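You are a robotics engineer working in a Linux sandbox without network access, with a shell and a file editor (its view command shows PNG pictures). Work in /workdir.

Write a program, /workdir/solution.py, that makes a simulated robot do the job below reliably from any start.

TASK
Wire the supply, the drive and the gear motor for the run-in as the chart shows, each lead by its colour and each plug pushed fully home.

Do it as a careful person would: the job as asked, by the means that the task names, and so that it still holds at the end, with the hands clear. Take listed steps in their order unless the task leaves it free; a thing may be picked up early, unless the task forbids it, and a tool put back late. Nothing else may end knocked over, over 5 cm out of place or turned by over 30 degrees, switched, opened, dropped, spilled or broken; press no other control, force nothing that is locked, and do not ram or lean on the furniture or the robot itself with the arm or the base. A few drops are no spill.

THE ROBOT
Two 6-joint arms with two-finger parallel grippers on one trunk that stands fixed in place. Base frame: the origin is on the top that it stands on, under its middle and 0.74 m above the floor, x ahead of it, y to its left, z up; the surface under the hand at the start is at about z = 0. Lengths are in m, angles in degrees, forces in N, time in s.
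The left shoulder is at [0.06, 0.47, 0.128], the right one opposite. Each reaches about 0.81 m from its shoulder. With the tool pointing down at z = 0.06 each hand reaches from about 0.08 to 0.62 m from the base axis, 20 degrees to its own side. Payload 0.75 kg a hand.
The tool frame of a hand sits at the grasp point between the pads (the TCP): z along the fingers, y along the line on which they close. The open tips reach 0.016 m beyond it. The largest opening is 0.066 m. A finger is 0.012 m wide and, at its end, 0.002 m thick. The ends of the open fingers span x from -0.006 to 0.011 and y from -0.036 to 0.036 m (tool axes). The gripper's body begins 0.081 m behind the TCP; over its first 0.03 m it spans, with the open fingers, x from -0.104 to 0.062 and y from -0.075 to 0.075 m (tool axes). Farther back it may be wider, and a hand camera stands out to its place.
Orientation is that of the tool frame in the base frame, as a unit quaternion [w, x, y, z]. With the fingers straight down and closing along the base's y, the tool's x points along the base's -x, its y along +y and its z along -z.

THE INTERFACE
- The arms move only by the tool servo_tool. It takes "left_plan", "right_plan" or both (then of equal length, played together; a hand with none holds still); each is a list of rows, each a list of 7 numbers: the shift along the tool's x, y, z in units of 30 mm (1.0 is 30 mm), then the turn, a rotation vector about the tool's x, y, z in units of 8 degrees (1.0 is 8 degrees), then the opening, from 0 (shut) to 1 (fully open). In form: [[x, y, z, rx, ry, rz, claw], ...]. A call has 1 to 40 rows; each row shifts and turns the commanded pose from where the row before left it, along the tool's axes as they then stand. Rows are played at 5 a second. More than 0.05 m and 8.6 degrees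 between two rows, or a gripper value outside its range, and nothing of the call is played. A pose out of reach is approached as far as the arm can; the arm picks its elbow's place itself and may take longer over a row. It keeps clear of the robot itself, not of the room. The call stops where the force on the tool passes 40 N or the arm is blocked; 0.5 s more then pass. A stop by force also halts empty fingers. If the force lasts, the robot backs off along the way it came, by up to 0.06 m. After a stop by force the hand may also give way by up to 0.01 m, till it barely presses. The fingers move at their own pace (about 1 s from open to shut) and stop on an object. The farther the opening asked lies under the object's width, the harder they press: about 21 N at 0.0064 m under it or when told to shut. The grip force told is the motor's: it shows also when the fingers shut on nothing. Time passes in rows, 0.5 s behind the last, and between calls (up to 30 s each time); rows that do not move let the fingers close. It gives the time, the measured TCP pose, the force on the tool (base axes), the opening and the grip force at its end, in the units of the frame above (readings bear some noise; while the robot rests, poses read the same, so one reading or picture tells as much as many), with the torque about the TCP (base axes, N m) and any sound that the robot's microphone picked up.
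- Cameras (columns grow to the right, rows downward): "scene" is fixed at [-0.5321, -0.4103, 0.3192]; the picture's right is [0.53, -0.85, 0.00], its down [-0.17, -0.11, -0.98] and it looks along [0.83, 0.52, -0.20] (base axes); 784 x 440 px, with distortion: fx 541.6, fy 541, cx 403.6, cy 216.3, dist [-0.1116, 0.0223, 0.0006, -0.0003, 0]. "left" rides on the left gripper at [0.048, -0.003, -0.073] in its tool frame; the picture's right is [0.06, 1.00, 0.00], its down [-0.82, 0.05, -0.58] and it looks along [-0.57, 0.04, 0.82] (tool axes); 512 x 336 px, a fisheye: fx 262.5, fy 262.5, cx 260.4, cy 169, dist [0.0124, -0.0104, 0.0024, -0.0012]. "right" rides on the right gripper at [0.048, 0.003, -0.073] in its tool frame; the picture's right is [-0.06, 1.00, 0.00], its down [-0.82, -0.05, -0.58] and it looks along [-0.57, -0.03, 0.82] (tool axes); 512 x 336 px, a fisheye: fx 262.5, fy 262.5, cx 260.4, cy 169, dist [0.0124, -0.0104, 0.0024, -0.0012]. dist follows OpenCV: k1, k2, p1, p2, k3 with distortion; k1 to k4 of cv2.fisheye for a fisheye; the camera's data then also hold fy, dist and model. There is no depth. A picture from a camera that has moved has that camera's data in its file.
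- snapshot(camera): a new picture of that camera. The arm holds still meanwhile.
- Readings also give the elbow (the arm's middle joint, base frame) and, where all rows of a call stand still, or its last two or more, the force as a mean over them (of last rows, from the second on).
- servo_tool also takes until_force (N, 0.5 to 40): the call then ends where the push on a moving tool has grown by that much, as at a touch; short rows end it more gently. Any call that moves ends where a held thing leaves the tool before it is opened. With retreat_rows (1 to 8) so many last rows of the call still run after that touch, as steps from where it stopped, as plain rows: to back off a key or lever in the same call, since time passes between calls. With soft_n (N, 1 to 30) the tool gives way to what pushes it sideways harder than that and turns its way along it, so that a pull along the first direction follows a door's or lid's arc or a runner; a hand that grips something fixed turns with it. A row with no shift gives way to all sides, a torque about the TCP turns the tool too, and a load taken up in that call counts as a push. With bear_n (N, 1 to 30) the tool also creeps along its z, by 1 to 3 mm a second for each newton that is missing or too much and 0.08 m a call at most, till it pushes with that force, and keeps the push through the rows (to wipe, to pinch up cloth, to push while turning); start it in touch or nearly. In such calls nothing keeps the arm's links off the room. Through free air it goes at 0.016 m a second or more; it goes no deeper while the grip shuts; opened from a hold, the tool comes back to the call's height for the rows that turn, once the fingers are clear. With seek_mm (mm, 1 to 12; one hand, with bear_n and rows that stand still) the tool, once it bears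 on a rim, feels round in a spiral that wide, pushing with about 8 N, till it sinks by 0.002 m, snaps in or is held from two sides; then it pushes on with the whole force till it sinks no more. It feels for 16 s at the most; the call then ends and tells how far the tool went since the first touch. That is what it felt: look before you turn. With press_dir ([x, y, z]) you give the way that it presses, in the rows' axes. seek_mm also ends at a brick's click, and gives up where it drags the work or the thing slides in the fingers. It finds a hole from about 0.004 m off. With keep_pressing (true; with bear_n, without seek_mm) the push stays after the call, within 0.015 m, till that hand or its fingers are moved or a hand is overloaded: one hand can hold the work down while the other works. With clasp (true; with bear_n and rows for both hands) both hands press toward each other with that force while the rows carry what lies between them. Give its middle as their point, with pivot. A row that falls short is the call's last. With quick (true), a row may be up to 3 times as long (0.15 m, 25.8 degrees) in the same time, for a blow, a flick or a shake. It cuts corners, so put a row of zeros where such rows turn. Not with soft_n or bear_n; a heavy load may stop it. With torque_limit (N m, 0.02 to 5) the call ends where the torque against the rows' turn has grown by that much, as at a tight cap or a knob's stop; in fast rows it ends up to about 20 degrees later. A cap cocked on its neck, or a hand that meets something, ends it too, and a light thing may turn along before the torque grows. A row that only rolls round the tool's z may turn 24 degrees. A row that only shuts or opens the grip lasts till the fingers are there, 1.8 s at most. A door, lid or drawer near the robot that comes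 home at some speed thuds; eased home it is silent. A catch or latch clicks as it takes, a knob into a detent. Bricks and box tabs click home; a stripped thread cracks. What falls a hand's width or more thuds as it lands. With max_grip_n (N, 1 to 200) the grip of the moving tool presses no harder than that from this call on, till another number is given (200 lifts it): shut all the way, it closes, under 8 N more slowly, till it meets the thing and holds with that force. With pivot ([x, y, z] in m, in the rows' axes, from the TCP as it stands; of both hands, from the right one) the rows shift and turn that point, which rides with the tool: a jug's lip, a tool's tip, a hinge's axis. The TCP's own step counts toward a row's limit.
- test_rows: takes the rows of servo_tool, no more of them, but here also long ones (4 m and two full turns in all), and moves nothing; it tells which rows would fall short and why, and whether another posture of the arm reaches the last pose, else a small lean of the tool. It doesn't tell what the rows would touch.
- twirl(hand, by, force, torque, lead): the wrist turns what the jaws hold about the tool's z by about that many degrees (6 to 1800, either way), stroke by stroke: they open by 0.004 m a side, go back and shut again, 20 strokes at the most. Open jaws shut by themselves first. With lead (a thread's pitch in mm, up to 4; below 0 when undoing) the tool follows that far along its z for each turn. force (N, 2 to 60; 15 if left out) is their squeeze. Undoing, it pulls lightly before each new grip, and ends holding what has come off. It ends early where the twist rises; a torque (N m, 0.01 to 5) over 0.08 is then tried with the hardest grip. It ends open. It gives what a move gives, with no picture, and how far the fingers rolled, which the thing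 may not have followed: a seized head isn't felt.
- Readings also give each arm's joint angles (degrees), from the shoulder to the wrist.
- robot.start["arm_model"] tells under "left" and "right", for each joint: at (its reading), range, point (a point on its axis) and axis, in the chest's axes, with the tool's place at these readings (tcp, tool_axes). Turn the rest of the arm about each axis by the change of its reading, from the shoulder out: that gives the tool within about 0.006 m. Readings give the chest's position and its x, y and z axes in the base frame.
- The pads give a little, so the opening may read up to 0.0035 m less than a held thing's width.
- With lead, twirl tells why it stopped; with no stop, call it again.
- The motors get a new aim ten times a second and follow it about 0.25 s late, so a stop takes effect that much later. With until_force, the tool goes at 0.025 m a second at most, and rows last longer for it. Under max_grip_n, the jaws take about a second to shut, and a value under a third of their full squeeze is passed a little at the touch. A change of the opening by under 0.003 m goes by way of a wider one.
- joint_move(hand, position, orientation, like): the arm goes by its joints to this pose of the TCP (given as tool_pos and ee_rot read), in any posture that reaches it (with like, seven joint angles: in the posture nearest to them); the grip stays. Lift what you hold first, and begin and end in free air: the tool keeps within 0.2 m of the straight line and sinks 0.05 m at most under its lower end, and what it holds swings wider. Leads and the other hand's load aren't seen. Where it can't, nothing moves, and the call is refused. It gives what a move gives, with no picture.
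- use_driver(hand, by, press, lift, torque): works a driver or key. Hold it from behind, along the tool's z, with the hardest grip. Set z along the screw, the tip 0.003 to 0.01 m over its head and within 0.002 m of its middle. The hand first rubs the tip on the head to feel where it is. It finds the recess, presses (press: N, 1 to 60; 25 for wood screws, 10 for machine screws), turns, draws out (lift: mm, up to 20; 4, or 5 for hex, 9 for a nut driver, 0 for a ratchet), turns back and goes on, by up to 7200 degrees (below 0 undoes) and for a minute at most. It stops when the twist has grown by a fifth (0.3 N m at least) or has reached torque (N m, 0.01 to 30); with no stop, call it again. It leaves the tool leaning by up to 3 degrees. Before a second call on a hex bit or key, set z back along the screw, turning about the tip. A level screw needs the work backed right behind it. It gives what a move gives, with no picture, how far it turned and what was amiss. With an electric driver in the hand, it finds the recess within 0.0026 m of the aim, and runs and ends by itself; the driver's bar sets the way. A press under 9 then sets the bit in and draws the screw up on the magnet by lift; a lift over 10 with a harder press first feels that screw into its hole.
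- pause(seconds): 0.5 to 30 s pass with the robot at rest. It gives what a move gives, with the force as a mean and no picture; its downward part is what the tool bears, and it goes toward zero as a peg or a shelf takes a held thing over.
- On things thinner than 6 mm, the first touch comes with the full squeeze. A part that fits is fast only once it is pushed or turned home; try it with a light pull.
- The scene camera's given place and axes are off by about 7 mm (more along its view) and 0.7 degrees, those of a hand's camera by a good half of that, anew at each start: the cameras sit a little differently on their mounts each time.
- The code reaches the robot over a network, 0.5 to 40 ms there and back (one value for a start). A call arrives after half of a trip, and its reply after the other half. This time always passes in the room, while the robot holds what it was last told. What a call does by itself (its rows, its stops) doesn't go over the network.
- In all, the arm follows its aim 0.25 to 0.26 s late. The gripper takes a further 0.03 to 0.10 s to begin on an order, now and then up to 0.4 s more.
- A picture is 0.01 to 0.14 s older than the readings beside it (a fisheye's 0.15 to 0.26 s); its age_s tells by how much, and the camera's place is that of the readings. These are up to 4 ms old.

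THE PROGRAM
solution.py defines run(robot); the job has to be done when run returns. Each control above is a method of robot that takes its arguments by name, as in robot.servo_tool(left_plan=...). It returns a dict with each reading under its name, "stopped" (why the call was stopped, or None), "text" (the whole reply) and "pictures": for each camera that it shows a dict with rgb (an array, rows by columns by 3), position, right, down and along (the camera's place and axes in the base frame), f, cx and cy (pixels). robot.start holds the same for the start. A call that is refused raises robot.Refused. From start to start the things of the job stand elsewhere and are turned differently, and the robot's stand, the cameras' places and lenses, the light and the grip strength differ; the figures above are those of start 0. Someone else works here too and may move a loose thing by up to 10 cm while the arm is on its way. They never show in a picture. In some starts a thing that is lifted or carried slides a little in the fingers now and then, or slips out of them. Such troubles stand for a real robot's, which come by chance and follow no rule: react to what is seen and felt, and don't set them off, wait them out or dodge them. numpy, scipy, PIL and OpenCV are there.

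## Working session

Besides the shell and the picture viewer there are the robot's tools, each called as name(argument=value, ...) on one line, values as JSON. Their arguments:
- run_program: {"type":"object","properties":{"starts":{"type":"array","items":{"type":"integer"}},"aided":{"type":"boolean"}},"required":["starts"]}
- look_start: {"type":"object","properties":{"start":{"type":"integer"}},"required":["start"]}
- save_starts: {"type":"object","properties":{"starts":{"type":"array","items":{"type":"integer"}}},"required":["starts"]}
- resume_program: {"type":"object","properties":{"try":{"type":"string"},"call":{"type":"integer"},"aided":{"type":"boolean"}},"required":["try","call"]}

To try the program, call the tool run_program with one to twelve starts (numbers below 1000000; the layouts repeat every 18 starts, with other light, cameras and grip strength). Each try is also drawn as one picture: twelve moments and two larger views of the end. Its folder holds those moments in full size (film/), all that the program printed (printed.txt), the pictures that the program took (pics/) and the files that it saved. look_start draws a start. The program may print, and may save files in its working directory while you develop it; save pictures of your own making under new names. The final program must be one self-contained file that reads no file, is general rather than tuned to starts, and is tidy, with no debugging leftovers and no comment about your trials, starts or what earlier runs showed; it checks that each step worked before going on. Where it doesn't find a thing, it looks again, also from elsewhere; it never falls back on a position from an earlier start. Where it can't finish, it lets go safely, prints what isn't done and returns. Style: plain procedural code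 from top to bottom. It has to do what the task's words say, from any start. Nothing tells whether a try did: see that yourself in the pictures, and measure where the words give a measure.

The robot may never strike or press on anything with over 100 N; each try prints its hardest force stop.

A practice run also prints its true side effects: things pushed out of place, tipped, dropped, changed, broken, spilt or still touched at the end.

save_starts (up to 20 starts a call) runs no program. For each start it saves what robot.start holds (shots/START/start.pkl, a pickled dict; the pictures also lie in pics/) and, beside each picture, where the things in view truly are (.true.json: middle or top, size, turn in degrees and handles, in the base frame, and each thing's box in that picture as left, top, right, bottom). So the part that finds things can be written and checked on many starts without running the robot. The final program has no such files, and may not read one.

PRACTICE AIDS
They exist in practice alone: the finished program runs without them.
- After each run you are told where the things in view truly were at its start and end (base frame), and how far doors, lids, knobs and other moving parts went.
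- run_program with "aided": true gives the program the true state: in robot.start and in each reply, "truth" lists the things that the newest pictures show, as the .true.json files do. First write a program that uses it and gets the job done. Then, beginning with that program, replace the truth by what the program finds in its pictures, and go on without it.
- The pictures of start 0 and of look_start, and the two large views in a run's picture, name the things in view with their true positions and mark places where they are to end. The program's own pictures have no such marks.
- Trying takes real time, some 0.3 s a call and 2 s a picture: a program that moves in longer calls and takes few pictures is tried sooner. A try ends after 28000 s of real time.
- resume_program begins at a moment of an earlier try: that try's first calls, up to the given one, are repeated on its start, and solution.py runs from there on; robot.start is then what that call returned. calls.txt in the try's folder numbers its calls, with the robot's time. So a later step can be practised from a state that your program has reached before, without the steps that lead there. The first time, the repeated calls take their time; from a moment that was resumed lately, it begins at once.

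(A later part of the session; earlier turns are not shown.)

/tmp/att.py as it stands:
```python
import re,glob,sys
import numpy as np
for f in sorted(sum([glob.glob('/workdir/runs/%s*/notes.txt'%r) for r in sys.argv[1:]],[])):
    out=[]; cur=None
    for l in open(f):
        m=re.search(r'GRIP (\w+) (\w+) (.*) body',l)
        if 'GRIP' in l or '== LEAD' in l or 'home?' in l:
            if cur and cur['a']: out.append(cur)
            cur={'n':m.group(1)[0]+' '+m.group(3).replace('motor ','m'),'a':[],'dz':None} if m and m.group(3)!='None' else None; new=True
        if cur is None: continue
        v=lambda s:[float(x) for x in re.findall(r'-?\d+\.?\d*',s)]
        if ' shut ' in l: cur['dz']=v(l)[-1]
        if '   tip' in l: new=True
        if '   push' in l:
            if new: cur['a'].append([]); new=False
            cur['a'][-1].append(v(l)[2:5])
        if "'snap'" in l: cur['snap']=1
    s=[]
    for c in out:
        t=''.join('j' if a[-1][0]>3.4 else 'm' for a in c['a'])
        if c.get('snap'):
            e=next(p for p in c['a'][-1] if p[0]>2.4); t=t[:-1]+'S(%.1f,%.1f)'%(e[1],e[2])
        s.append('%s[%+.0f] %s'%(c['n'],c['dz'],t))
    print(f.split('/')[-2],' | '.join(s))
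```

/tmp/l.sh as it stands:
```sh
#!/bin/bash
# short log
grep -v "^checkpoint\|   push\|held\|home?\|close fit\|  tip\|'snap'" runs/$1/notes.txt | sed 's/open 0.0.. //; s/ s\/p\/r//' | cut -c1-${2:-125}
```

run_program(starts=[11,29,47,101,119,137,155,173,191,104,105,106], aided=true)

```text
start 11: the program ran to its end; ended at 1190 s after 578 calls; force stops 5, the hardest at 40 N; side effects: none; picture: runs/044_start11/film.png
truly, at the start (base frame, m): red lead middle [0.579, -0.059, 0.003]; red plug middle [0.546, -0.236, 0.008], turned 169.0 degrees; red plug middle [0.615, 0.117, 0.008], turned -11.0 degrees; black lead middle [0.456, 0.03, 0.003]; black plug middle [0.467, -0.149, 0.008], turned -177.0 degrees; black plug middle [0.446, 0.21, 0.008], turned 3.0 degrees; orange lead middle [0.526, 0.01, 0.003]; orange plug middle [0.506, -0.166, 0.008], turned 172.0 degrees; orange plug middle [0.551, 0.186, 0.008], turned -9.0 degrees; green lead middle [0.534, 0.117, 0.005]; green plug middle [0.593, -0.05, 0.008], turned -164.0 degrees; green plug middle [0.482, 0.286, 0.008], turned 15.0 degrees; wiring chart middle [0.165, -0.08, 0.142], turned 87.0 degrees
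truly, at the end (base frame, m): red lead middle [0.452, -0.155, 0.052]; red plug middle [0.428, -0.29, 0.048], turned 92.0 degrees; red plug middle [0.428, -0.072, 0.048], turned 93.0 degrees; black lead middle [0.512, -0.119, 0.025]; black plug middle [0.429, -0.19, 0.048], turned 89.0 degrees; black plug middle [0.428, -0.02, 0.048], turned 78.0 degrees; orange lead middle [0.51, 0.116, 0.029]; orange plug middle [0.432, 0.036, 0.049], turned 90.0 degrees; orange plug middle [0.431, 0.22, 0.048], turned 91.0 degrees; green lead middle [0.515, 0.178, 0.031]; green plug middle [0.429, 0.092, 0.049], turned 91.0 degrees; green plug middle [0.429, 0.278, 0.049], turned 91.0 degrees
cpu 68 s, robot time 1189.8, calls 578

start 29: the program ran to its end; ended at 1052 s after 580 calls; force stops 1, the hardest at 40 N; side effects: ri orange lead b is still touched; picture: runs/044_start29/film.png
truly, at the start (base frame, m): red lead middle [0.579, -0.059, 0.003]; red plug middle [0.546, -0.236, 0.008], turned 169.0 degrees; red plug middle [0.615, 0.117, 0.008], turned -11.0 degrees; black lead middle [0.456, 0.03, 0.003]; black plug middle [0.467, -0.149, 0.008], turned -177.0 degrees; black plug middle [0.446, 0.21, 0.008], turned 3.0 degrees; orange lead middle [0.526, 0.01, 0.003]; orange plug middle [0.506, -0.166, 0.008], turned 172.0 degrees; orange plug middle [0.551, 0.186, 0.008], turned -9.0 degrees; green lead middle [0.534, 0.117, 0.005]; green plug middle [0.593, -0.05, 0.008], turned -164.0 degrees; green plug middle [0.482, 0.286, 0.008], turned 15.0 degrees; wiring chart middle [0.165, -0.08, 0.142], turned 87.0 degrees
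truly, at the end (base frame, m): red lead middle [0.554, -0.014, 0.003]; red plug middle [0.555, -0.194, 0.008], turned 179.0 degrees; red plug middle [0.555, 0.165, 0.008], turned -1.0 degrees; black lead middle [0.516, -0.11, 0.028]; black plug middle [0.429, -0.19, 0.048], turned 91.0 degrees; black plug middle [0.428, -0.02, 0.048], turned 89.0 degrees; orange lead middle [0.489, 0.101, 0.043]; orange plug middle [0.431, 0.218, 0.047], turned -94.0 degrees; orange plug middle [0.433, 0.036, 0.049], turned 82.0 degrees; green lead middle [0.494, 0.399, 0.003]; green plug middle [0.544, 0.243, 0.008], turned 172.0 degrees; green plug middle [0.441, 0.555, 0.008], turned 8.0 degrees; wiring chart middle [0.165, -0.08, 0.142], turned 87.0 degrees
ile "solution.py", line 2190, in run
    _run(Proxy(robot))
    ~~~~^^^^^^^^^^^^^^
  File "solution.py", line 2107, in run
    wire_up(job)
    ~~~~~~~^^^^^
  File "solution.py", line 2095, in wire_up
    if grip is None or not work_on(job, grip):
                           ~~~~~~~^^^^^^^^^^^
  File "solution.py", line 2019, in work_on
    elif (len(open_sockets(job, colour)) == 1 or pull_through(job, grip, held, end)) and plug_in(job, grip, held):
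                                                                                         ~~~~~~~^^^^^^^^^^^^^^^^^
  File "solution.py", line 1910, in plug_in
    if jams > 2 or not (holds(job, grip) and slide(job, hand, aim_pose(colour, name, held, roll, stand_off))):
                                             ~~~~~^^^^^^^^^^^^^^^^^^^^^^^^^^^^^^^^^^^^^^^^^^^^^^^^^^^^^^^^^^
  File "solution.py", line 872, in slide
    return path is not None and follow(job, hand, path, opening, rest, learn)
                                ~~~~~~^^^^^^^^^^^^^^^^^^^^^^^^^^^^^^^^^^^^^^^
  File "solution.py", line 389, in follow
    free = send(job, hand, aims[:-1] + [aims[-1] + [0, 0, 0, 0, 0, ROLL_BACK], aims[-1]], opening, rest)
  File "solution.py", line 367, in send
    reply = job["robot"].servo_tool(**{hand + "_plan": np.array(rows[first:first + 40]).tolist()})
  File "solution.py", line 2137, in call
    if s.n > CAP: raise RuntimeError('dev cap on calls')
                  ^^^^^^^^^^^^^^^^^^^^^^^^^^^^^^^^^^^^^^
RuntimeError: dev cap on calls

cpu 72 s, robot time 1051.9, calls 580

start 47: the program ran to its end; ended at 1023 s after 580 calls; force stops 1, the hardest at 40 N; side effects: ri black lead b is still touched; picture: runs/044_start47/film.png
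truly, at the start (base frame, m): red lead middle [0.579, -0.059, 0.003]; red plug middle [0.546, -0.236, 0.008], turned 169.0 degrees; red plug middle [0.615, 0.117, 0.008], turned -11.0 degrees; black lead middle [0.456, 0.03, 0.003]; black plug middle [0.467, -0.149, 0.008], turned -177.0 degrees; black plug middle [0.446, 0.21, 0.008], turned 3.0 degrees; orange lead middle [0.526, 0.01, 0.003]; orange plug middle [0.506, -0.166, 0.008], turned 172.0 degrees; orange plug middle [0.551, 0.186, 0.008], turned -9.0 degrees; green lead middle [0.534, 0.117, 0.005]; green plug middle [0.593, -0.05, 0.008], turned -164.0 degrees; green plug middle [0.482, 0.286, 0.008], turned 15.0 degrees; wiring chart middle [0.165, -0.08, 0.142], turned 87.0 degrees
truly, at the end (base frame, m): red lead middle [0.539, -0.349, 0.008]; red plug middle [0.522, -0.524, 0.008], turned 173.0 degrees; red plug middle [0.488, -0.219, 0.011], turned 50.0 degrees; black lead middle [0.534, -0.135, 0.024]; black plug middle [0.529, -0.301, 0.008], turned 145.0 degrees; black plug middle [0.435, -0.019, 0.048], turned 88.0 degrees; orange lead middle [0.626, 0.306, 0.009]; orange plug middle [0.534, 0.308, 0.008], turned -85.0 degrees; orange plug middle [0.56, 0.329, 0.01], turned -156.0 degrees; green lead middle [0.491, 0.405, 0.003]; green plug middle [0.55, 0.255, 0.008], turned 176.0 degrees; green plug middle [0.441, 0.556, 0.008], turned 4.0 degrees; wiring chart middle [0.165, -0.08, 0.142], turned 87.0 degrees
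90, in run
    _run(Proxy(robot))
    ~~~~^^^^^^^^^^^^^^
  File "solution.py", line 2107, in run
    wire_up(job)
    ~~~~~~~^^^^^
  File "solution.py", line 2095, in wire_up
    if grip is None or not work_on(job, grip):
                           ~~~~~~~^^^^^^^^^^^
  File "solution.py", line 2019, in work_on
    elif (len(open_sockets(job, colour)) == 1 or pull_through(job, grip, held, end)) and plug_in(job, grip, held):
                                                                                         ~~~~~~~^^^^^^^^^^^^^^^^^
  File "solution.py", line 1921, in plug_in
    depth, snapped = push_home(job, hand, pose, tip, mouth)
                     ~~~~~~~~~^^^^^^^^^^^^^^^^^^^^^^^^^^^^^
  File "solution.py", line 1842, in push_home
    free = slide(job, hand, moved(pose, lean + [command, aside, 0]), learn=0.0)
  File "solution.py", line 872, in slide
    return path is not None and follow(job, hand, path, opening, rest, learn)
                                ~~~~~~^^^^^^^^^^^^^^^^^^^^^^^^^^^^^^^^^^^^^^^
  File "solution.py", line 389, in follow
    free = send(job, hand, aims[:-1] + [aims[-1] + [0, 0, 0, 0, 0, ROLL_BACK], aims[-1]], opening, rest)
  File "solution.py", line 367, in send
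    reply = job["robot"].servo_tool(**{hand + "_plan": np.array(rows[first:first + 40]).tolist()})
  File "solution.py", line 2137, in call
    if s.n > CAP: raise RuntimeError('dev cap on calls')
                  ^^^^^^^^^^^^^^^^^^^^^^^^^^^^^^^^^^^^^^
RuntimeError: dev cap on calls

cpu 45 s, robot time 1023.4, calls 580

start 101: the program ran to its end; ended at 1086 s after 580 calls; force stops 2, the hardest at 40 N; side effects: ri orange lead b is still touched; picture: runs/044_start101/film.png
truly, at the start (base frame, m): red lead middle [0.579, -0.059, 0.003]; red plug middle [0.546, -0.236, 0.008], turned 169.0 degrees; red plug middle [0.615, 0.117, 0.008], turned -11.0 degrees; black lead middle [0.456, 0.03, 0.003]; black plug middle [0.467, -0.149, 0.008], turned -177.0 degrees; black plug middle [0.446, 0.21, 0.008], turned 3.0 degrees; orange lead middle [0.526, 0.01, 0.003]; orange plug middle [0.506, -0.166, 0.008], turned 172.0 degrees; orange plug middle [0.551, 0.186, 0.008], turned -9.0 degrees; green lead middle [0.534, 0.117, 0.005]; green plug middle [0.593, -0.05, 0.008], turned -164.0 degrees; green plug middle [0.482, 0.286, 0.008], turned 15.0 degrees; wiring chart middle [0.165, -0.08, 0.142], turned 87.0 degrees
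truly, at the end (base frame, m): red lead middle [0.539, 0.12, 0.007]; red plug middle [0.545, -0.06, 0.008], turned -161.0 degrees; red plug middle [0.501, 0.296, 0.008], turned -175.0 degrees; black lead middle [0.496, -0.298, 0.003]; black plug middle [0.476, -0.448, 0.008], turned 154.0 degrees; black plug middle [0.477, -0.143, 0.008], turned -15.0 degrees; orange lead middle [0.487, 0.108, 0.053]; orange plug middle [0.432, 0.219, 0.047], turned -92.0 degrees; orange plug middle [0.44, 0.041, 0.053], turned 95.0 degrees; green lead middle [0.494, 0.407, 0.003]; green plug middle [0.561, 0.261, 0.008], turned -178.0 degrees; green plug middle [0.441, 0.556, 0.008], turned 4.0 degrees; wiring chart middle [0.165, -0.08, 0.142], turned 87.0 degrees
90, in run
    _run(Proxy(robot))
    ~~~~^^^^^^^^^^^^^^
  File "solution.py", line 2107, in run
    wire_up(job)
    ~~~~~~~^^^^^
  File "solution.py", line 2095, in wire_up
    if grip is None or not work_on(job, grip):
                           ~~~~~~~^^^^^^^^^^^
  File "solution.py", line 2019, in work_on
    elif (len(open_sockets(job, colour)) == 1 or pull_through(job, grip, held, end)) and plug_in(job, grip, held):
                                                                                         ~~~~~~~^^^^^^^^^^^^^^^^^
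  File "solution.py", line 1921, in plug_in
    depth, snapped = push_home(job, hand, pose, tip, mouth)
                     ~~~~~~~~~^^^^^^^^^^^^^^^^^^^^^^^^^^^^^
  File "solution.py", line 1842, in push_home
    free = slide(job, hand, moved(pose, lean + [command, aside, 0]), learn=0.0)
  File "solution.py", line 872, in slide
    return path is not None and follow(job, hand, path, opening, rest, learn)
                                ~~~~~~^^^^^^^^^^^^^^^^^^^^^^^^^^^^^^^^^^^^^^^
  File "solution.py", line 389, in follow
    free = send(job, hand, aims[:-1] + [aims[-1] + [0, 0, 0, 0, 0, ROLL_BACK], aims[-1]], opening, rest)
  File "solution.py", line 367, in send
    reply = job["robot"].servo_tool(**{hand + "_plan": np.array(rows[first:first + 40]).tolist()})
  File "solution.py", line 2137, in call
    if s.n > CAP: raise RuntimeError('dev cap on calls')
                  ^^^^^^^^^^^^^^^^^^^^^^^^^^^^^^^^^^^^^^
RuntimeError: dev cap on calls

cpu 65 s, robot time 1086.5, calls 580

start 119: the program ran to its end; ended at 1032 s after 499 calls; force stops 0; side effects: none; picture: runs/044_start119/film.png
truly, at the start (base frame, m): red lead middle [0.579, -0.059, 0.003]; red plug middle [0.546, -0.236, 0.008], turned 169.0 degrees; red plug middle [0.615, 0.117, 0.008], turned -11.0 degrees; black lead middle [0.456, 0.03, 0.003]; black plug middle [0.467, -0.149, 0.008], turned -177.0 degrees; black plug middle [0.446, 0.21, 0.008], turned 3.0 degrees; orange lead middle [0.526, 0.01, 0.003]; orange plug middle [0.506, -0.166, 0.008], turned 172.0 degrees; orange plug middle [0.551, 0.186, 0.008], turned -9.0 degrees; green lead middle [0.534, 0.117, 0.005]; green plug middle [0.593, -0.05, 0.008], turned -164.0 degrees; green plug middle [0.482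, 0.286, 0.008], turned 15.0 degrees; wiring chart middle [0.165, -0.08, 0.142], turned 87.0 degrees
truly, at the end (base frame, m): red lead middle [0.508, -0.183, 0.034]; red plug middle [0.428, -0.29, 0.048], turned 91.0 degrees; red plug middle [0.428, -0.072, 0.048], turned 90.0 degrees; black lead middle [0.516, -0.112, 0.027]; black plug middle [0.429, -0.19, 0.048], turned 90.0 degrees; black plug middle [0.428, -0.02, 0.048], turned 90.0 degrees; orange lead middle [0.499, 0.116, 0.024]; orange plug middle [0.431, 0.036, 0.047], turned 91.0 degrees; orange plug middle [0.431, 0.22, 0.048], turned 91.0 degrees; green lead middle [0.514, 0.177, 0.028]; green plug middle [0.429, 0.092, 0.048], turned 90.0 degrees; green plug middle [0.429, 0.278, 0.049], turned 90.0 degrees
cpu 60 s, robot time 1031.8, calls 499

start 137: the program ran to its end; ended at 1004 s after 475 calls; force stops 0; side effects: none; picture: runs/044_start137/film.png
truly, at the start (base frame, m): red lead middle [0.579, -0.059, 0.003]; red plug middle [0.546, -0.236, 0.008], turned 169.0 degrees; red plug middle [0.615, 0.117, 0.008], turned -11.0 degrees; black lead middle [0.456, 0.03, 0.003]; black plug middle [0.467, -0.149, 0.008], turned -177.0 degrees; black plug middle [0.446, 0.21, 0.008], turned 3.0 degrees; orange lead middle [0.526, 0.01, 0.003]; orange plug middle [0.506, -0.166, 0.008], turned 172.0 degrees; orange plug middle [0.551, 0.186, 0.008], turned -9.0 degrees; green lead middle [0.534, 0.117, 0.005]; green plug middle [0.593, -0.05, 0.008], turned -164.0 degrees; green plug middle [0.482, 0.286, 0.008], turned 15.0 degrees; wiring chart middle [0.165, -0.08, 0.142], turned 87.0 degrees
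truly, at the end (base frame, m): red lead middle [0.507, -0.183, 0.028]; red plug middle [0.428, -0.29, 0.048], turned 91.0 degrees; red plug middle [0.428, -0.072, 0.048], turned 89.0 degrees; black lead middle [0.513, -0.111, 0.022]; black plug middle [0.428, -0.19, 0.048], turned 90.0 degrees; black plug middle [0.428, -0.02, 0.048], turned 90.0 degrees; orange lead middle [0.508, 0.116, 0.025]; orange plug middle [0.431, 0.036, 0.048], turned 90.0 degrees; orange plug middle [0.431, 0.22, 0.049], turned 91.0 degrees; green lead middle [0.514, 0.178, 0.028]; green plug middle [0.429, 0.091, 0.048], turned 89.0 degrees; green plug middle [0.429, 0.278, 0.049], turned 90.0 degrees
cpu 59 s, robot time 1003.9, calls 475

start 155: the program ran to its end; ended at 1257 s after 580 calls; force stops 0; side effects: ri black lead a is still touched; picture: runs/044_start155/film.png
truly, at the start (base frame, m): red lead middle [0.579, -0.059, 0.003]; red plug middle [0.546, -0.236, 0.008], turned 169.0 degrees; red plug middle [0.615, 0.117, 0.008], turned -11.0 degrees; black lead middle [0.456, 0.03, 0.003]; black plug middle [0.467, -0.149, 0.008], turned -177.0 degrees; black plug middle [0.446, 0.21, 0.008], turned 3.0 degrees; orange lead middle [0.526, 0.01, 0.003]; orange plug middle [0.506, -0.166, 0.008], turned 172.0 degrees; orange plug middle [0.551, 0.186, 0.008], turned -9.0 degrees; green lead middle [0.534, 0.117, 0.005]; green plug middle [0.593, -0.05, 0.008], turned -164.0 degrees; green plug middle [0.482, 0.286, 0.008], turned 15.0 degrees; wiring chart middle [0.165, -0.08, 0.142], turned 87.0 degrees
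truly, at the end (base frame, m): red lead middle [0.56, -0.411, 0.003]; red plug middle [0.516, -0.242, 0.008], turned 27.0 degrees; black lead middle [0.524, -0.113, 0.03]; black plug middle [0.446, -0.191, 0.048], turned 89.0 degrees; black plug middle [0.428, -0.02, 0.048], turned 90.0 degrees; orange lead middle [0.532, 0.219, 0.039]; orange plug middle [0.465, 0.186, 0.013], turned 15.0 degrees; orange plug middle [0.431, 0.22, 0.048], turned 112.0 degrees; green lead middle [0.489, 0.408, 0.003]; green plug middle [0.554, 0.262, 0.008], turned 180.0 degrees; green plug middle [0.439, 0.555, 0.008], turned 4.0 degrees; wiring chart middle [0.165, -0.08, 0.142], turned 87.0 degrees
(most recent call last):
  File "solution.py", line 2190, in run
    _run(Proxy(robot))
    ~~~~^^^^^^^^^^^^^^
  File "solution.py", line 2107, in run
    wire_up(job)
    ~~~~~~~^^^^^
  File "solution.py", line 2095, in wire_up
    if grip is None or not work_on(job, grip):
                           ~~~~~~~^^^^^^^^^^^
  File "solution.py", line 2019, in work_on
    elif (len(open_sockets(job, colour)) == 1 or pull_through(job, grip, held, end)) and plug_in(job, grip, held):
                                                                                         ~~~~~~~^^^^^^^^^^^^^^^^^
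  File "solution.py", line 1920, in plug_in
    line_up(job, hand, moved(pose, [-0.002, 0, 0]), tip)
    ~~~~~~~^^^^^^^^^^^^^^^^^^^^^^^^^^^^^^^^^^^^^^^^^^^^^
  File "solution.py", line 1818, in line_up
    if not follow(job, hand, [job[hand]["q"] + nudge_for(job, hand, moved(pose, [-back, 0, 0]), tip)], learn=0.35):
           ~~~~~~^^^^^^^^^^^^^^^^^^^^^^^^^^^^^^^^^^^^^^^^^^^^^^^^^^^^^^^^^^^^^^^^^^^^^^^^^^^^^^^^^^^^^^^^^^^^^^^^^
  File "solution.py", line 389, in follow
    free = send(job, hand, aims[:-1] + [aims[-1] + [0, 0, 0, 0, 0, ROLL_BACK], aims[-1]], opening, rest)
  File "solution.py", line 367, in send
    reply = job["robot"].servo_tool(**{hand + "_plan": np.array(rows[first:first + 40]).tolist()})
  File "solution.py", line 2137, in call
    if s.n > CAP: raise RuntimeError('dev cap on calls')
                  ^^^^^^^^^^^^^^^^^^^^^^^^^^^^^^^^^^^^^^
RuntimeError: dev cap on calls

cpu 108 s, robot time 1257.0, calls 580

start 173: the program ran to its end; ended at 1060 s after 580 calls; force stops 0; side effects: ri black lead a is still touched; picture: runs/044_start173/film.png
truly, at the start (base frame, m): red lead middle [0.579, -0.059, 0.003]; red plug middle [0.546, -0.236, 0.008], turned 169.0 degrees; red plug middle [0.615, 0.117, 0.008], turned -11.0 degrees; black lead middle [0.456, 0.03, 0.003]; black plug middle [0.467, -0.149, 0.008], turned -177.0 degrees; black plug middle [0.446, 0.21, 0.008], turned 3.0 degrees; orange lead middle [0.526, 0.01, 0.003]; orange plug middle [0.506, -0.166, 0.008], turned 172.0 degrees; orange plug middle [0.551, 0.186, 0.008], turned -9.0 degrees; green lead middle [0.534, 0.117, 0.005]; green plug middle [0.593, -0.05, 0.008], turned -164.0 degrees; green plug middle [0.482, 0.286, 0.008], turned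 15.0 degrees; wiring chart middle [0.165, -0.08, 0.142], turned 87.0 degrees
truly, at the end (base frame, m): red lead middle [0.564, -0.376, 0.007]; red plug middle [0.499, -0.532, 0.008], turned -36.0 degrees; red plug middle [0.513, -0.228, 0.008], turned -140.0 degrees; black lead middle [0.531, -0.11, 0.034]; black plug middle [0.457, -0.188, 0.053], turned 88.0 degrees; black plug middle [0.428, -0.02, 0.048], turned 90.0 degrees; orange lead middle [0.586, 0.274, 0.007]; orange plug middle [0.52, 0.316, 0.008], turned 16.0 degrees; orange plug middle [0.546, 0.308, 0.012], turned -19.0 degrees; green lead middle [0.489, 0.4, 0.003]; green plug middle [0.554, 0.242, 0.008], turned -170.0 degrees; green plug middle [0.44, 0.558, 0.008], turned 5.0 degrees; wiring chart middle [0.165, -0.08, 0.142], turned 87.0 degrees
Traceback (most recent call last):
  File "solution.py", line 2190, in run
    _run(Proxy(robot))
    ~~~~^^^^^^^^^^^^^^
  File "solution.py", line 2107, in run
    wire_up(job)
    ~~~~~~~^^^^^
  File "solution.py", line 2095, in wire_up
    if grip is None or not work_on(job, grip):
                           ~~~~~~~^^^^^^^^^^^
  File "solution.py", line 2019, in work_on
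    elif (len(open_sockets(job, colour)) == 1 or pull_through(job, grip, held, end)) and plug_in(job, grip, held):
                                                                                         ~~~~~~~^^^^^^^^^^^^^^^^^
  File "solution.py", line 1919, in plug_in
    slide(job, hand, moved(pose, [-0.009, 0, 0]))
    ~~~~~^^^^^^^^^^^^^^^^^^^^^^^^^^^^^^^^^^^^^^^^
  File "solution.py", line 872, in slide
    return path is not None and follow(job, hand, path, opening, rest, learn)
                                ~~~~~~^^^^^^^^^^^^^^^^^^^^^^^^^^^^^^^^^^^^^^^
  File "solution.py", line 389, in follow
    free = send(job, hand, aims[:-1] + [aims[-1] + [0, 0, 0, 0, 0, ROLL_BACK], aims[-1]], opening, rest)
  File "solution.py", line 367, in send
    reply = job["robot"].servo_tool(**{hand + "_plan": np.array(rows[first:first + 40]).tolist()})
  File "solution.py", line 2137, in call
    if s.n > CAP: raise RuntimeError('dev cap on calls')
                  ^^^^^^^^^^^^^^^^^^^^^^^^^^^^^^^^^^^^^^
RuntimeError: dev cap on calls

cpu 56 s, robot time 1060.2, calls 580

start 191: the program ran to its end; ended at 1001 s after 580 calls; force stops 1, the hardest at 40 N; side effects: ri black lead a is still touched; picture: runs/044_start191/film.png
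truly, at the start (base frame, m): red lead middle [0.579, -0.059, 0.003]; red plug middle [0.546, -0.236, 0.008], turned 169.0 degrees; red plug middle [0.615, 0.117, 0.008], turned -11.0 degrees; black lead middle [0.456, 0.03, 0.003]; black plug middle [0.467, -0.149, 0.008], turned -177.0 degrees; black plug middle [0.446, 0.21, 0.008], turned 3.0 degrees; orange lead middle [0.526, 0.01, 0.003]; orange plug middle [0.506, -0.166, 0.008], turned 172.0 degrees; orange plug middle [0.551, 0.186, 0.008], turned -9.0 degrees; green lead middle [0.534, 0.117, 0.005]; green plug middle [0.593, -0.05, 0.008], turned -164.0 degrees; green plug middle [0.482, 0.286, 0.008], turned 15.0 degrees; wiring chart middle [0.165, -0.08, 0.142], turned 87.0 degrees
truly, at the end (base frame, m): red lead middle [0.56, -0.399, 0.003]; red plug middle [0.509, -0.538, 0.008], turned 136.0 degrees; red plug middle [0.558, -0.235, 0.008], turned -17.0 degrees; black lead middle [0.51, -0.083, 0.048]; black plug middle [0.445, -0.19, 0.055], turned -89.0 degrees; black plug middle [0.428, -0.02, 0.048], turned -90.0 degrees; orange lead middle [0.545, 0.248, 0.026]; orange plug middle [0.518, 0.331, 0.008], turned -105.0 degrees; orange plug middle [0.533, 0.282, 0.008], turned 4.0 degrees; green lead middle [0.514, 0.401, 0.003]; green plug middle [0.552, 0.241, 0.008], turned 173.0 degrees; green plug middle [0.443, 0.557, 0.008], turned 22.0 degrees; wiring chart middle [0.165, -0.08, 0.142], turned 87.0 degrees
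(most recent call last):
  File "solution.py", line 2190, in run
    _run(Proxy(robot))
    ~~~~^^^^^^^^^^^^^^
  File "solution.py", line 2107, in run
    wire_up(job)
    ~~~~~~~^^^^^
  File "solution.py", line 2095, in wire_up
    if grip is None or not work_on(job, grip):
                           ~~~~~~~^^^^^^^^^^^
  File "solution.py", line 2019, in work_on
    elif (len(open_sockets(job, colour)) == 1 or pull_through(job, grip, held, end)) and plug_in(job, grip, held):
                                                                                         ~~~~~~~^^^^^^^^^^^^^^^^^
  File "solution.py", line 1920, in plug_in
    line_up(job, hand, moved(pose, [-0.002, 0, 0]), tip)
    ~~~~~~~^^^^^^^^^^^^^^^^^^^^^^^^^^^^^^^^^^^^^^^^^^^^^
  File "solution.py", line 1818, in line_up
    if not follow(job, hand, [job[hand]["q"] + nudge_for(job, hand, moved(pose, [-back, 0, 0]), tip)], learn=0.35):
           ~~~~~~^^^^^^^^^^^^^^^^^^^^^^^^^^^^^^^^^^^^^^^^^^^^^^^^^^^^^^^^^^^^^^^^^^^^^^^^^^^^^^^^^^^^^^^^^^^^^^^^^
  File "solution.py", line 389, in follow
    free = send(job, hand, aims[:-1] + [aims[-1] + [0, 0, 0, 0, 0, ROLL_BACK], aims[-1]], opening, rest)
  File "solution.py", line 367, in send
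    reply = job["robot"].servo_tool(**{hand + "_plan": np.array(rows[first:first + 40]).tolist()})
  File "solution.py", line 2137, in call
    if s.n > CAP: raise RuntimeError('dev cap on calls')
                  ^^^^^^^^^^^^^^^^^^^^^^^^^^^^^^^^^^^^^^
RuntimeError: dev cap on calls

cpu 50 s, robot time 1001.1, calls 580

start 104: the program ran to its end; ended at 605 s after 339 calls; force stops 0; side effects: none; picture: runs/044_start104/film.png
truly, at the start (base frame, m): red lead middle [0.146, 0.179, 0.003]; red plug middle [0.13, 0.358, 0.008], turned 5.0 degrees; red plug middle [0.163, 0.0, 0.008], turned -175.0 degrees; black lead middle [0.186, 0.069, 0.003]; black plug middle [0.174, 0.249, 0.008], turned 4.0 degrees; black plug middle [0.197, -0.111, 0.008], turned -176.0 degrees; orange lead middle [0.133, -0.001, 0.003]; orange plug middle [0.13, 0.177, 0.008], turned 1.0 degrees; orange plug middle [0.136, -0.179, 0.008], turned -179.0 degrees; green lead middle [0.049, -0.031, 0.003]; green plug middle [0.035, 0.148, 0.008], turned 5.0 degrees; green plug middle [0.063, -0.21, 0.008], turned -175.0 degrees; wiring chart middle [0.535, -0.019, 0.142], turned -103.0 degrees
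truly, at the end (base frame, m): red lead middle [0.141, 0.188, 0.033]; red plug middle [0.221, 0.29, 0.048], turned -90.0 degrees; red plug middle [0.222, 0.072, 0.048], turned -90.0 degrees; black lead middle [0.132, 0.112, 0.031]; black plug middle [0.222, 0.19, 0.048], turned -90.0 degrees; black plug middle [0.222, 0.02, 0.048], turned -90.0 degrees; orange lead middle [0.137, -0.138, 0.029]; orange plug middle [0.22, -0.036, 0.048], turned 155.0 degrees; orange plug middle [0.22, -0.22, 0.048], turned -90.0 degrees; green lead middle [0.137, -0.177, 0.026]; green plug middle [0.221, -0.092, 0.048], turned -90.0 degrees; green plug middle [0.221, -0.278, 0.048], turned -90.0 degrees
cpu 31 s, robot time 605.2, calls 339

start 105: the program ran to its end; ended at 586 s after 344 calls; force stops 0; side effects: none; picture: runs/044_start105/film.png
truly, at the start (base frame, m): red lead middle [0.055, -0.012, 0.003]; red plug middle [0.06, 0.168, 0.008], turned -2.0 degrees; red plug middle [0.05, -0.192, 0.008], turned 178.0 degrees; black lead middle [0.193, -0.037, 0.003]; black plug middle [0.201, 0.143, 0.008], turned -3.0 degrees; black plug middle [0.185, -0.217, 0.008], turned 178.0 degrees; orange lead middle [0.125, 0.005, 0.003]; orange plug middle [0.129, 0.182, 0.008], turned -1.0 degrees; orange plug middle [0.122, -0.173, 0.008], turned 179.0 degrees; green lead middle [0.169, -0.173, 0.003]; green plug middle [0.2, 0.004, 0.008], turned -10.0 degrees; green plug middle [0.138, -0.35, 0.008], turned 170.0 degrees; wiring chart middle [0.481, 0.008, 0.142], turned -98.0 degrees
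truly, at the end (base frame, m): red lead middle [0.142, 0.14, 0.034]; red plug middle [0.222, 0.24, 0.048], turned -90.0 degrees; red plug middle [0.222, 0.022, 0.048], turned -91.0 degrees; black lead middle [0.141, 0.066, 0.024]; black plug middle [0.222, 0.14, 0.048], turned -90.0 degrees; black plug middle [0.222, -0.03, 0.048], turned -90.0 degrees; orange lead middle [0.137, -0.184, 0.041]; orange plug middle [0.22, -0.086, 0.048], turned 90.0 degrees; orange plug middle [0.22, -0.27, 0.048], turned 90.0 degrees; green lead middle [0.137, -0.229, 0.025]; green plug middle [0.221, -0.142, 0.048], turned -90.0 degrees; green plug middle [0.221, -0.328, 0.048], turned -90.0 degrees
cpu 41 s, robot time 586.4, calls 344

start 106: the program ran to its end; ended at 659 s after 355 calls; force stops 0; side effects: none; picture: runs/044_start106/film.png
truly, at the start (base frame, m): red lead middle [0.171, 0.124, 0.003]; red plug middle [0.179, 0.304, 0.008], turned -2.0 degrees; red plug middle [0.163, -0.056, 0.008], turned 178.0 degrees; black lead middle [0.186, -0.078, 0.003]; black plug middle [0.198, 0.098, 0.008], turned -14.0 degrees; black plug middle [0.18, -0.255, 0.008], turned 174.0 degrees; orange lead middle [0.132, -0.067, 0.003]; orange plug middle [0.134, 0.111, 0.008], turned 0.0 degrees; orange plug middle [0.131, -0.244, 0.008], turned 179.0 degrees; green lead middle [0.17, -0.184, 0.004]; green plug middle [0.206, -0.009, 0.008], turned -12.0 degrees; green plug middle [0.14, -0.36, 0.008], turned 170.0 degrees; wiring chart middle [0.467, -0.047, 0.142], turned -92.0 degrees
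truly, at the end (base frame, m): red lead middle [0.141, 0.138, 0.034]; red plug middle [0.222, 0.24, 0.048], turned -90.0 degrees; red plug middle [0.222, 0.022, 0.048], turned -90.0 degrees; black lead middle [0.135, 0.058, 0.024]; black plug middle [0.222, 0.14, 0.048], turned -90.0 degrees; black plug middle [0.222, -0.03, 0.048], turned -90.0 degrees; orange lead middle [0.136, -0.175, 0.025]; orange plug middle [0.22, -0.086, 0.048], turned -91.0 degrees; orange plug middle [0.22, -0.27, 0.048], turned -90.0 degrees; green lead middle [0.118, -0.172, 0.004]; green plug middle [0.206, -0.025, 0.008], turned -21.0 degrees; green plug middle [0.09, -0.27, 0.01], turned -130.0 degrees
Not done: the green lead is not plugged into ENCODER.
Not done: the green lead is not plugged into motor ENCODER.
cpu 40 s, robot time 658.7, calls 355
```

```bash
cd /workdir; /tmp/l.sh 044_start106 170 | head -120
```

```text
[0] bench [ 0.2244 -0.0604  0.1941] chart 24 V
[36] learnt [True, True] [31, 25]
[36] == LEAD red 0 [0, 0, 0, 0] {'red': -1.1, 'black': -0.5, 'orange': -0.9, 'green': -0.6}
[36] GRIP left red 24 V body [-0.056  0.36 ] 87 -8 14 -11 cost 1.3
[44] shut 0.0 0.014 [-0.   1.  -0.1]
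[45] pull [-0.0558  0.3608] to [-0.1    0.399  0.09 ] 78 end [-0.0717  0.0053] -> [-0.0772  0.0631] -80
[66] == LEAD red 1 [0, 0, 0, 0] {'red': -3.0, 'black': -1.0, 'orange': -0.9, 'green': -0.6}
[68] survey left -0.11 0.06 0 [([-0.088, 0.058], -74, 0, 1.0)]
[68] GRIP left red + body [-0.088  0.058] -74 0 19 0 cost 0.9
[75] shut 0.0 0.0138 [ 0.7 -1.   0.9]
[97] == LEAD orange 2 [0, 0, 0, 0] {'black': -1.0, 'orange': -1.1, 'green': -0.6}
[97] GRIP right orange motor POWER body [-0.104 -0.186] -90 0 19 0 cost 0.0
[105] shut 0.0 0.0139 [-0.5 -0.4 -0.6]
[106] pull [-0.1041 -0.1854] to [-0.1   -0.331  0.115] -78 end [-0.101   0.1709] -> [-0.1076 -0.0002] 87
[126] == LEAD orange 3 [0, 0, 0, 0] {'black': -1.0, 'orange': -3.1, 'green': -1.3}
[128] survey right -0.11 0.06 0 [([-0.112, 0.003], 92, 0, 0.95)]
[128] GRIP right orange MOTOR body [-0.112  0.003] 92 0 19 0 cost 0.0
[135] shut 0.0 0.0142 [-0.8  0.9 -0.3]
[158] == LEAD green 4 [0, 0, 0, 0] {'black': -1.0, 'green': -1.3}
[158] GRIP right green None cable [-0.088 -0.266] 90 180 0 0 cost 3.3
[164] shut 0.0 0.0024 [-1.2 -0.5 -0.3]
[165] lay down at [-0.1005 -0.2073  0.0157] [-87.0427   0.       0.    ] 
[172] survey right -0.11 0.21 0 [([-0.106, -0.238], -76, 0, 1.0), ([-0.031, 0.042], 81, 0, 0.96)]
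[172] == LEAD green 4 [0, 0, 0, 1] {'black': -1.0, 'green': -1.2}
[172] GRIP right green motor ENCODER body [-0.106 -0.238] -76 0 19 0 cost 0.0
[174] not there [([-0.105, -0.237], -77, -90, 1.0), ([-0.031, 0.042], 81, 0, 0.96)]
[174] == LEAD black 4 [0, 0, 0, 2] {'black': -1.0, 'green': -0.6}
[174] GRIP left black 0 V body [-0.038  0.154] 77 0 14 -11 cost 0.8
[182] shut 0.0 0.0145 [ 0.5 -1.1  0.8]
[183] pull [-0.0376  0.1548] to [-0.1    0.239  0.09 ] 0 end [-0.051  -0.1945] -> [-0.1087  0.0151] -68
[204] == LEAD black 5 [0, 0, 0, 2] {'black': -3.1, 'green': -0.6}
[206] survey left -0.11 0.06 0 [([-0.069, -0.058], -93, 0, 0.92)]
[206] GRIP left black None cable [-0.058  0.026] 90 180 0 10 cost 4.3
[212] shut 0.0 0.0028 [-0.8  0.4 -0. ]
[213] lay down at [-0.0967  0.0834  0.0159] [-86.6281   0.      10.    ] 
[218] == LEAD black 5 [0, 1, 0, 2] {'black': -3.1, 'green': -0.6}
[220] survey left -0.11 0.06 0 [([-0.091, 0.0], -84, 0, 1.0)]
[220] GRIP left black - body [-0.091  0.   ] -84 0 19 0 cost 2.4
[227] shut 0.0 0.0139 [ 0.2 -1.   0.1]
[250] == LEAD green 6 [0, 0, 0, 2] {'green': -0.6}
[250] GRIP right green None body [-0.105 -0.237] -73 180 10 0 cost 0.7
[258] shut 0.0 0.0142 [-1.3  0.2  0.2]
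[259] lay down at [-0.1606 -0.209   0.0184] [120.  10.   0.] 
[266] survey right -0.14 0.25 -20 [([-0.163, -0.211], -55, 0, 0.95), ([-0.026, 0.05], 80, -90, 0.6)]
[266] == LEAD green 6 [0, 0, 0, 3] {'green': 0.1}
[266] GRIP right green motor ENCODER body [-0.163 -0.211] -55 0 19 0 cost 0.0
[268] not there [([-0.163, -0.211], -56, -90, 0.94), ([-0.026, 0.05], 80, -90, 0.6)]
[268] == LEAD green 6 [0, 0, 0, 4] {'green': 0.8}
[271] ROLL right [-0.163 -0.209] -54 -71 [126.   0. -33.] [-0.172 -0.184  0.016] [126.  -0.  44.]
[275] neck 0.0058 [-1.58 -1.19  7.17]
[283] now [([-0.169, -0.217], -62, -90, 0.85), ([-0.026, 0.05], 80, -90, 0.6)]
[283] == LEAD green 6 [0, 0, 0, 5] {'green': 1.5}
[286] ROLL right [-0.168 -0.22 ] -62 -90 [118.  -0.  44.] [-0.175 -0.195  0.017] [122.   0. -33.]
[290] neck 0.0069 [ 2.22  1.33 11.95]
[298] now [([-0.151, -0.208], -45, 16, 0.85), ([-0.026, 0.05], 80, -90, 0.6)]
[298] == LEAD green 6 [0, 0, 0, 6] {'green': 2.2}
[298] GRIP right green motor ENCODER body [-0.151 -0.208] -45 0 19 -5 cost 0.4
[300] not there [([-0.149, -0.211], -49, -90, 0.95), ([-0.026, 0.05], 80, -90, 0.6)]
[300] == LEAD green 6 [0, 0, 0, 7] {'green': 2.9}
[302] == LEAD green 6 [0, 0, 0, 8] {'green': 3.6}
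[302] GRIP right green motor ENCODER body [-0.153 -0.207] -48 0 25 0 cost 1.0
[304] not there [([-0.151, -0.21], -49, -76, 0.92), ([-0.026, 0.05], 80, -90, 0.6)]
[304] == LEAD green 6 [0, 0, 0, 9] {'green': 4.3}
[306] == LEAD green 6 [0, 0, 0, 10] {'green': 5.0}
[306] GRIP right green motor ENCODER body [-0.154 -0.207] -48 0 9 0 cost 2.1
[308] not there [([-0.15, -0.21], -49, -77, 0.95), ([-0.026, 0.05], 80, -90, 0.6)]
[308] == LEAD green 6 [0, 0, 0, 11] {'green': 5.7}
[311] ROLL right [-0.152 -0.208] -48 -55 [-48.   0.  11.] [-0.16  -0.188  0.016] [-48.  -0. -44.]
[315] neck 0.0059 [0.65 0.98 4.04]
[323] now [([-0.153, -0.212], -50, -90, 0.81), ([-0.026, 0.05], 80, -90, 0.6)]
[323] == LEAD green 6 [0, 0, 0, 12] {'green': 6.4}
[326] ROLL right [-0.151 -0.213] -49 -90 [131.   0.  44.] [-0.173 -0.198  0.017] [131.  -0. -33.]
[330] neck 0.0068 [2.59 4.41 8.63]
[338] now [([-0.146, -0.208], -39, -70, 0.83), ([-0.026, 0.05], 80, -90, 0.6)]
[338] == LEAD green 6 [0, 0, 0, 13] {'green': 7.1}
```

```bash
cd /workdir; python3 /tmp/att.py 044; grep -H '!!' runs/044_*/notes.txt | grep -v "None \[('heard', 'snap')\]" | cut -c1-260
```

```text
044_start101 l MOTOR[-1] jmm | l MOTOR[-1] mmmmmm | l MOTOR[-2] jjm | l mPOWER[+1] S(0.0,-0.3) | l MOTOR[+2] jjj
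044_start104 r mENCODER[-1] S(0.0,-0.4) | r ENCODER[+0] S(0.2,-0.4) | l 0 V[-0] S(0.3,-0.1) | r -[-1] S(0.2,-0.2) | l 24 V[+0] S(0.2,-0.7) | l +[+1] S(-0.2,-0.3) | r mPOWER[-0] S(-0.1,-0.3) | r MOTOR[-0] S(0.1,-0.4)
044_start105 l 24 V[-0] S(0.5,-1.3) | l +[-1] mS(0.1,-0.3) | l 0 V[+1] S(0.2,-0.6) | l -[+1] S(-0.6,0.2) | r mENCODER[-1] S(-0.2,-0.6) | r ENCODER[+1] S(0.3,-0.7) | r mPOWER[-0] S(-0.0,0.7) | r MOTOR[+0] S(0.4,-0.1)
044_start106 l 24 V[-0] S(0.2,-0.8) | l +[+1] S(-0.0,-0.0) | r mPOWER[-1] S(0.1,-0.2) | r MOTOR[-0] S(0.0,0.4) | l 0 V[+1] S(0.6,-0.1) | l -[+0] S(-0.0,0.1)
044_start11 l MOTOR[-2] S(0.4,0.1) | l mPOWER[+1] S(-0.3,0.1) | r -[+0] j | r -[+0] S(0.5,1.4) | r 0 V[-1] S(0.1,0.7) | l ENCODER[+1] S(-1.2,-0.5) | l mENCODER[-1] S(-0.3,-0.3) | r +[+3] j | r 24 V[-1] jS(-0.4,-0.0) | r +[+4] S(0.1,-0.1)
044_start119 l MOTOR[-2] S(-0.8,1.5) | l mPOWER[-1] S(-0.3,-1.0) | r -[+1] S(0.3,-0.1) | r 0 V[-2] S(-0.4,0.0) | l ENCODER[-1] S(-0.3,0.1) | l mENCODER[-0] S(0.1,-0.6) | r +[-2] S(0.2,0.0) | r 24 V[-1] S(0.3,0.5)
044_start137 l MOTOR[-2] S(-0.6,0.9) | l mPOWER[-1] S(0.2,0.1) | r -[-1] S(0.5,0.7) | r 0 V[-0] S(0.5,0.8) | l ENCODER[+0] S(-0.4,0.8) | l mENCODER[-0] S(0.4,-0.6) | r +[-1] S(1.2,2.5) | r 24 V[+0] S(-0.5,0.3)
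044_start155 l MOTOR[-1] jjm | l MOTOR[-0] mmjmmm | l mPOWER[+4] S(-0.9,0.6) | r -[+1] S(-0.1,-0.1)
044_start173 l MOTOR[-2] jmjm | l MOTOR[-1] jmmj | l MOTOR[-1] jjj | l MOTOR[-1] jjj | r -[+0] S(0.4,0.4)
044_start191 l MOTOR[-1] jmjmmm | l MOTOR[-1] jjj | r -[+0] j | r -[+7] mmjjj | r -[+6] mS(3.9,3.2)
044_start29 l MOTOR[-1] jmm | l MOTOR[+0] mmmmm | r -[-0] S(0.6,0.3) | r 0 V[-1] jS(-0.5,0.2) | l MOTOR[-1] jjj | l MOTOR[+0] m | l mPOWER[-0] S(-0.1,0.2)
044_start47 l MOTOR[-2] jmjm | l MOTOR[-0] mmjmm | l MOTOR[+2] jjj | l MOTOR[-1] jjj | r -[-1] mjjj
runs/044_start101/notes.txt:   !! call 257 stopped in row 4 (left hand): the force on the tool passed its limit at 40 N (the readings are from after the stop); the commanded pose is now the measured one []
runs/044_start101/notes.txt:   !! call 343 stopped in row 5 (left hand): the force on the tool passed its limit at 40 N (the readings are from after the stop); the commanded pose is now the measured one []
runs/044_start11/notes.txt:   !! call 228 stopped in row 5 (right hand): the force on the tool passed its limit at 40 N (the readings are from after the stop); the commanded pose is now the measured one []
runs/044_start11/notes.txt:   !! call 229 stopped in row 5 (right hand): the force on the tool passed its limit at 40 N (the readings are from after the stop); the commanded pose is now the measured one []
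runs/044_start11/notes.txt:   !! call 230 stopped in row 8 (right hand): the force on the tool passed its limit at 40 N (the readings are from after the stop); the commanded pose is now the measured one []
runs/044_start11/notes.txt:   !! call 231 stopped in row 4 (right hand): the force on the tool passed its limit at 40 N (the readings are from after the stop); the commanded pose is now the measured one []
runs/044_start11/notes.txt:   !! call 232 stopped in row 7 (right hand): the force on the tool passed its limit at 40 N (the readings are from after the stop); the commanded pose is now the measured one []
runs/044_start119/notes.txt:   !! call 173 stopped in row 10 (right hand): the held thing left the tool; the commanded pose is now the measured one []
runs/044_start119/notes.txt:   !! call 222 stopped in row 8 (right hand): the held thing left the tool; the commanded pose is now the measured one []
runs/044_start137/notes.txt:   !! call 187 stopped in row 11 (right hand): the held thing left the tool; the commanded pose is now the measured one []
runs/044_start173/notes.txt:   !! call 523 stopped in row 10 (right hand): the held thing left the tool; the commanded pose is now the measured one []
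runs/044_start191/notes.txt:   !! call 330 stopped in row 6 (right hand): the force on the tool passed its limit at 40 N (the readings are from after the stop); the commanded pose is now the measured one []
runs/044_start29/notes.txt:   !! call 235 stopped in row 4 (left hand): the force on the tool passed its limit at 40 N (the readings are from after the stop); the commanded pose is now the measured one []
runs/044_start47/notes.txt:   !! call 216 stopped in row 6 (left hand): the force on the tool passed its limit at 40 N (the readings are from after the stop); the commanded pose is now the measured one []
```

```bash
cd /workdir; export OMP_NUM_THREADS=1; cat /tmp/v2.py; timeout 200 python3 /tmp/v2.py 044_start106:160,174,253,266,268,283,298,300,338 && echo ok
```

```text
import sys; sys.path.insert(0,'/workdir/dev')
from lib import *
ims=[]
for spec in sys.argv[1:]:
    run,ns=spec.split(':'); job,V,C=load(run); ns=eval('[%s]'%ns)
    for n in ns:
        v=min(V,key=lambda v:abs(v['n']-n))
        ims.append(label(np.clip(v['rgb'][...,::-1]*1.25,0,255).astype(np.uint8).copy(),'%s %d %s'%(run[4:],v['n'],v['hand'])))
mont(ims,cols=3)
ok
```

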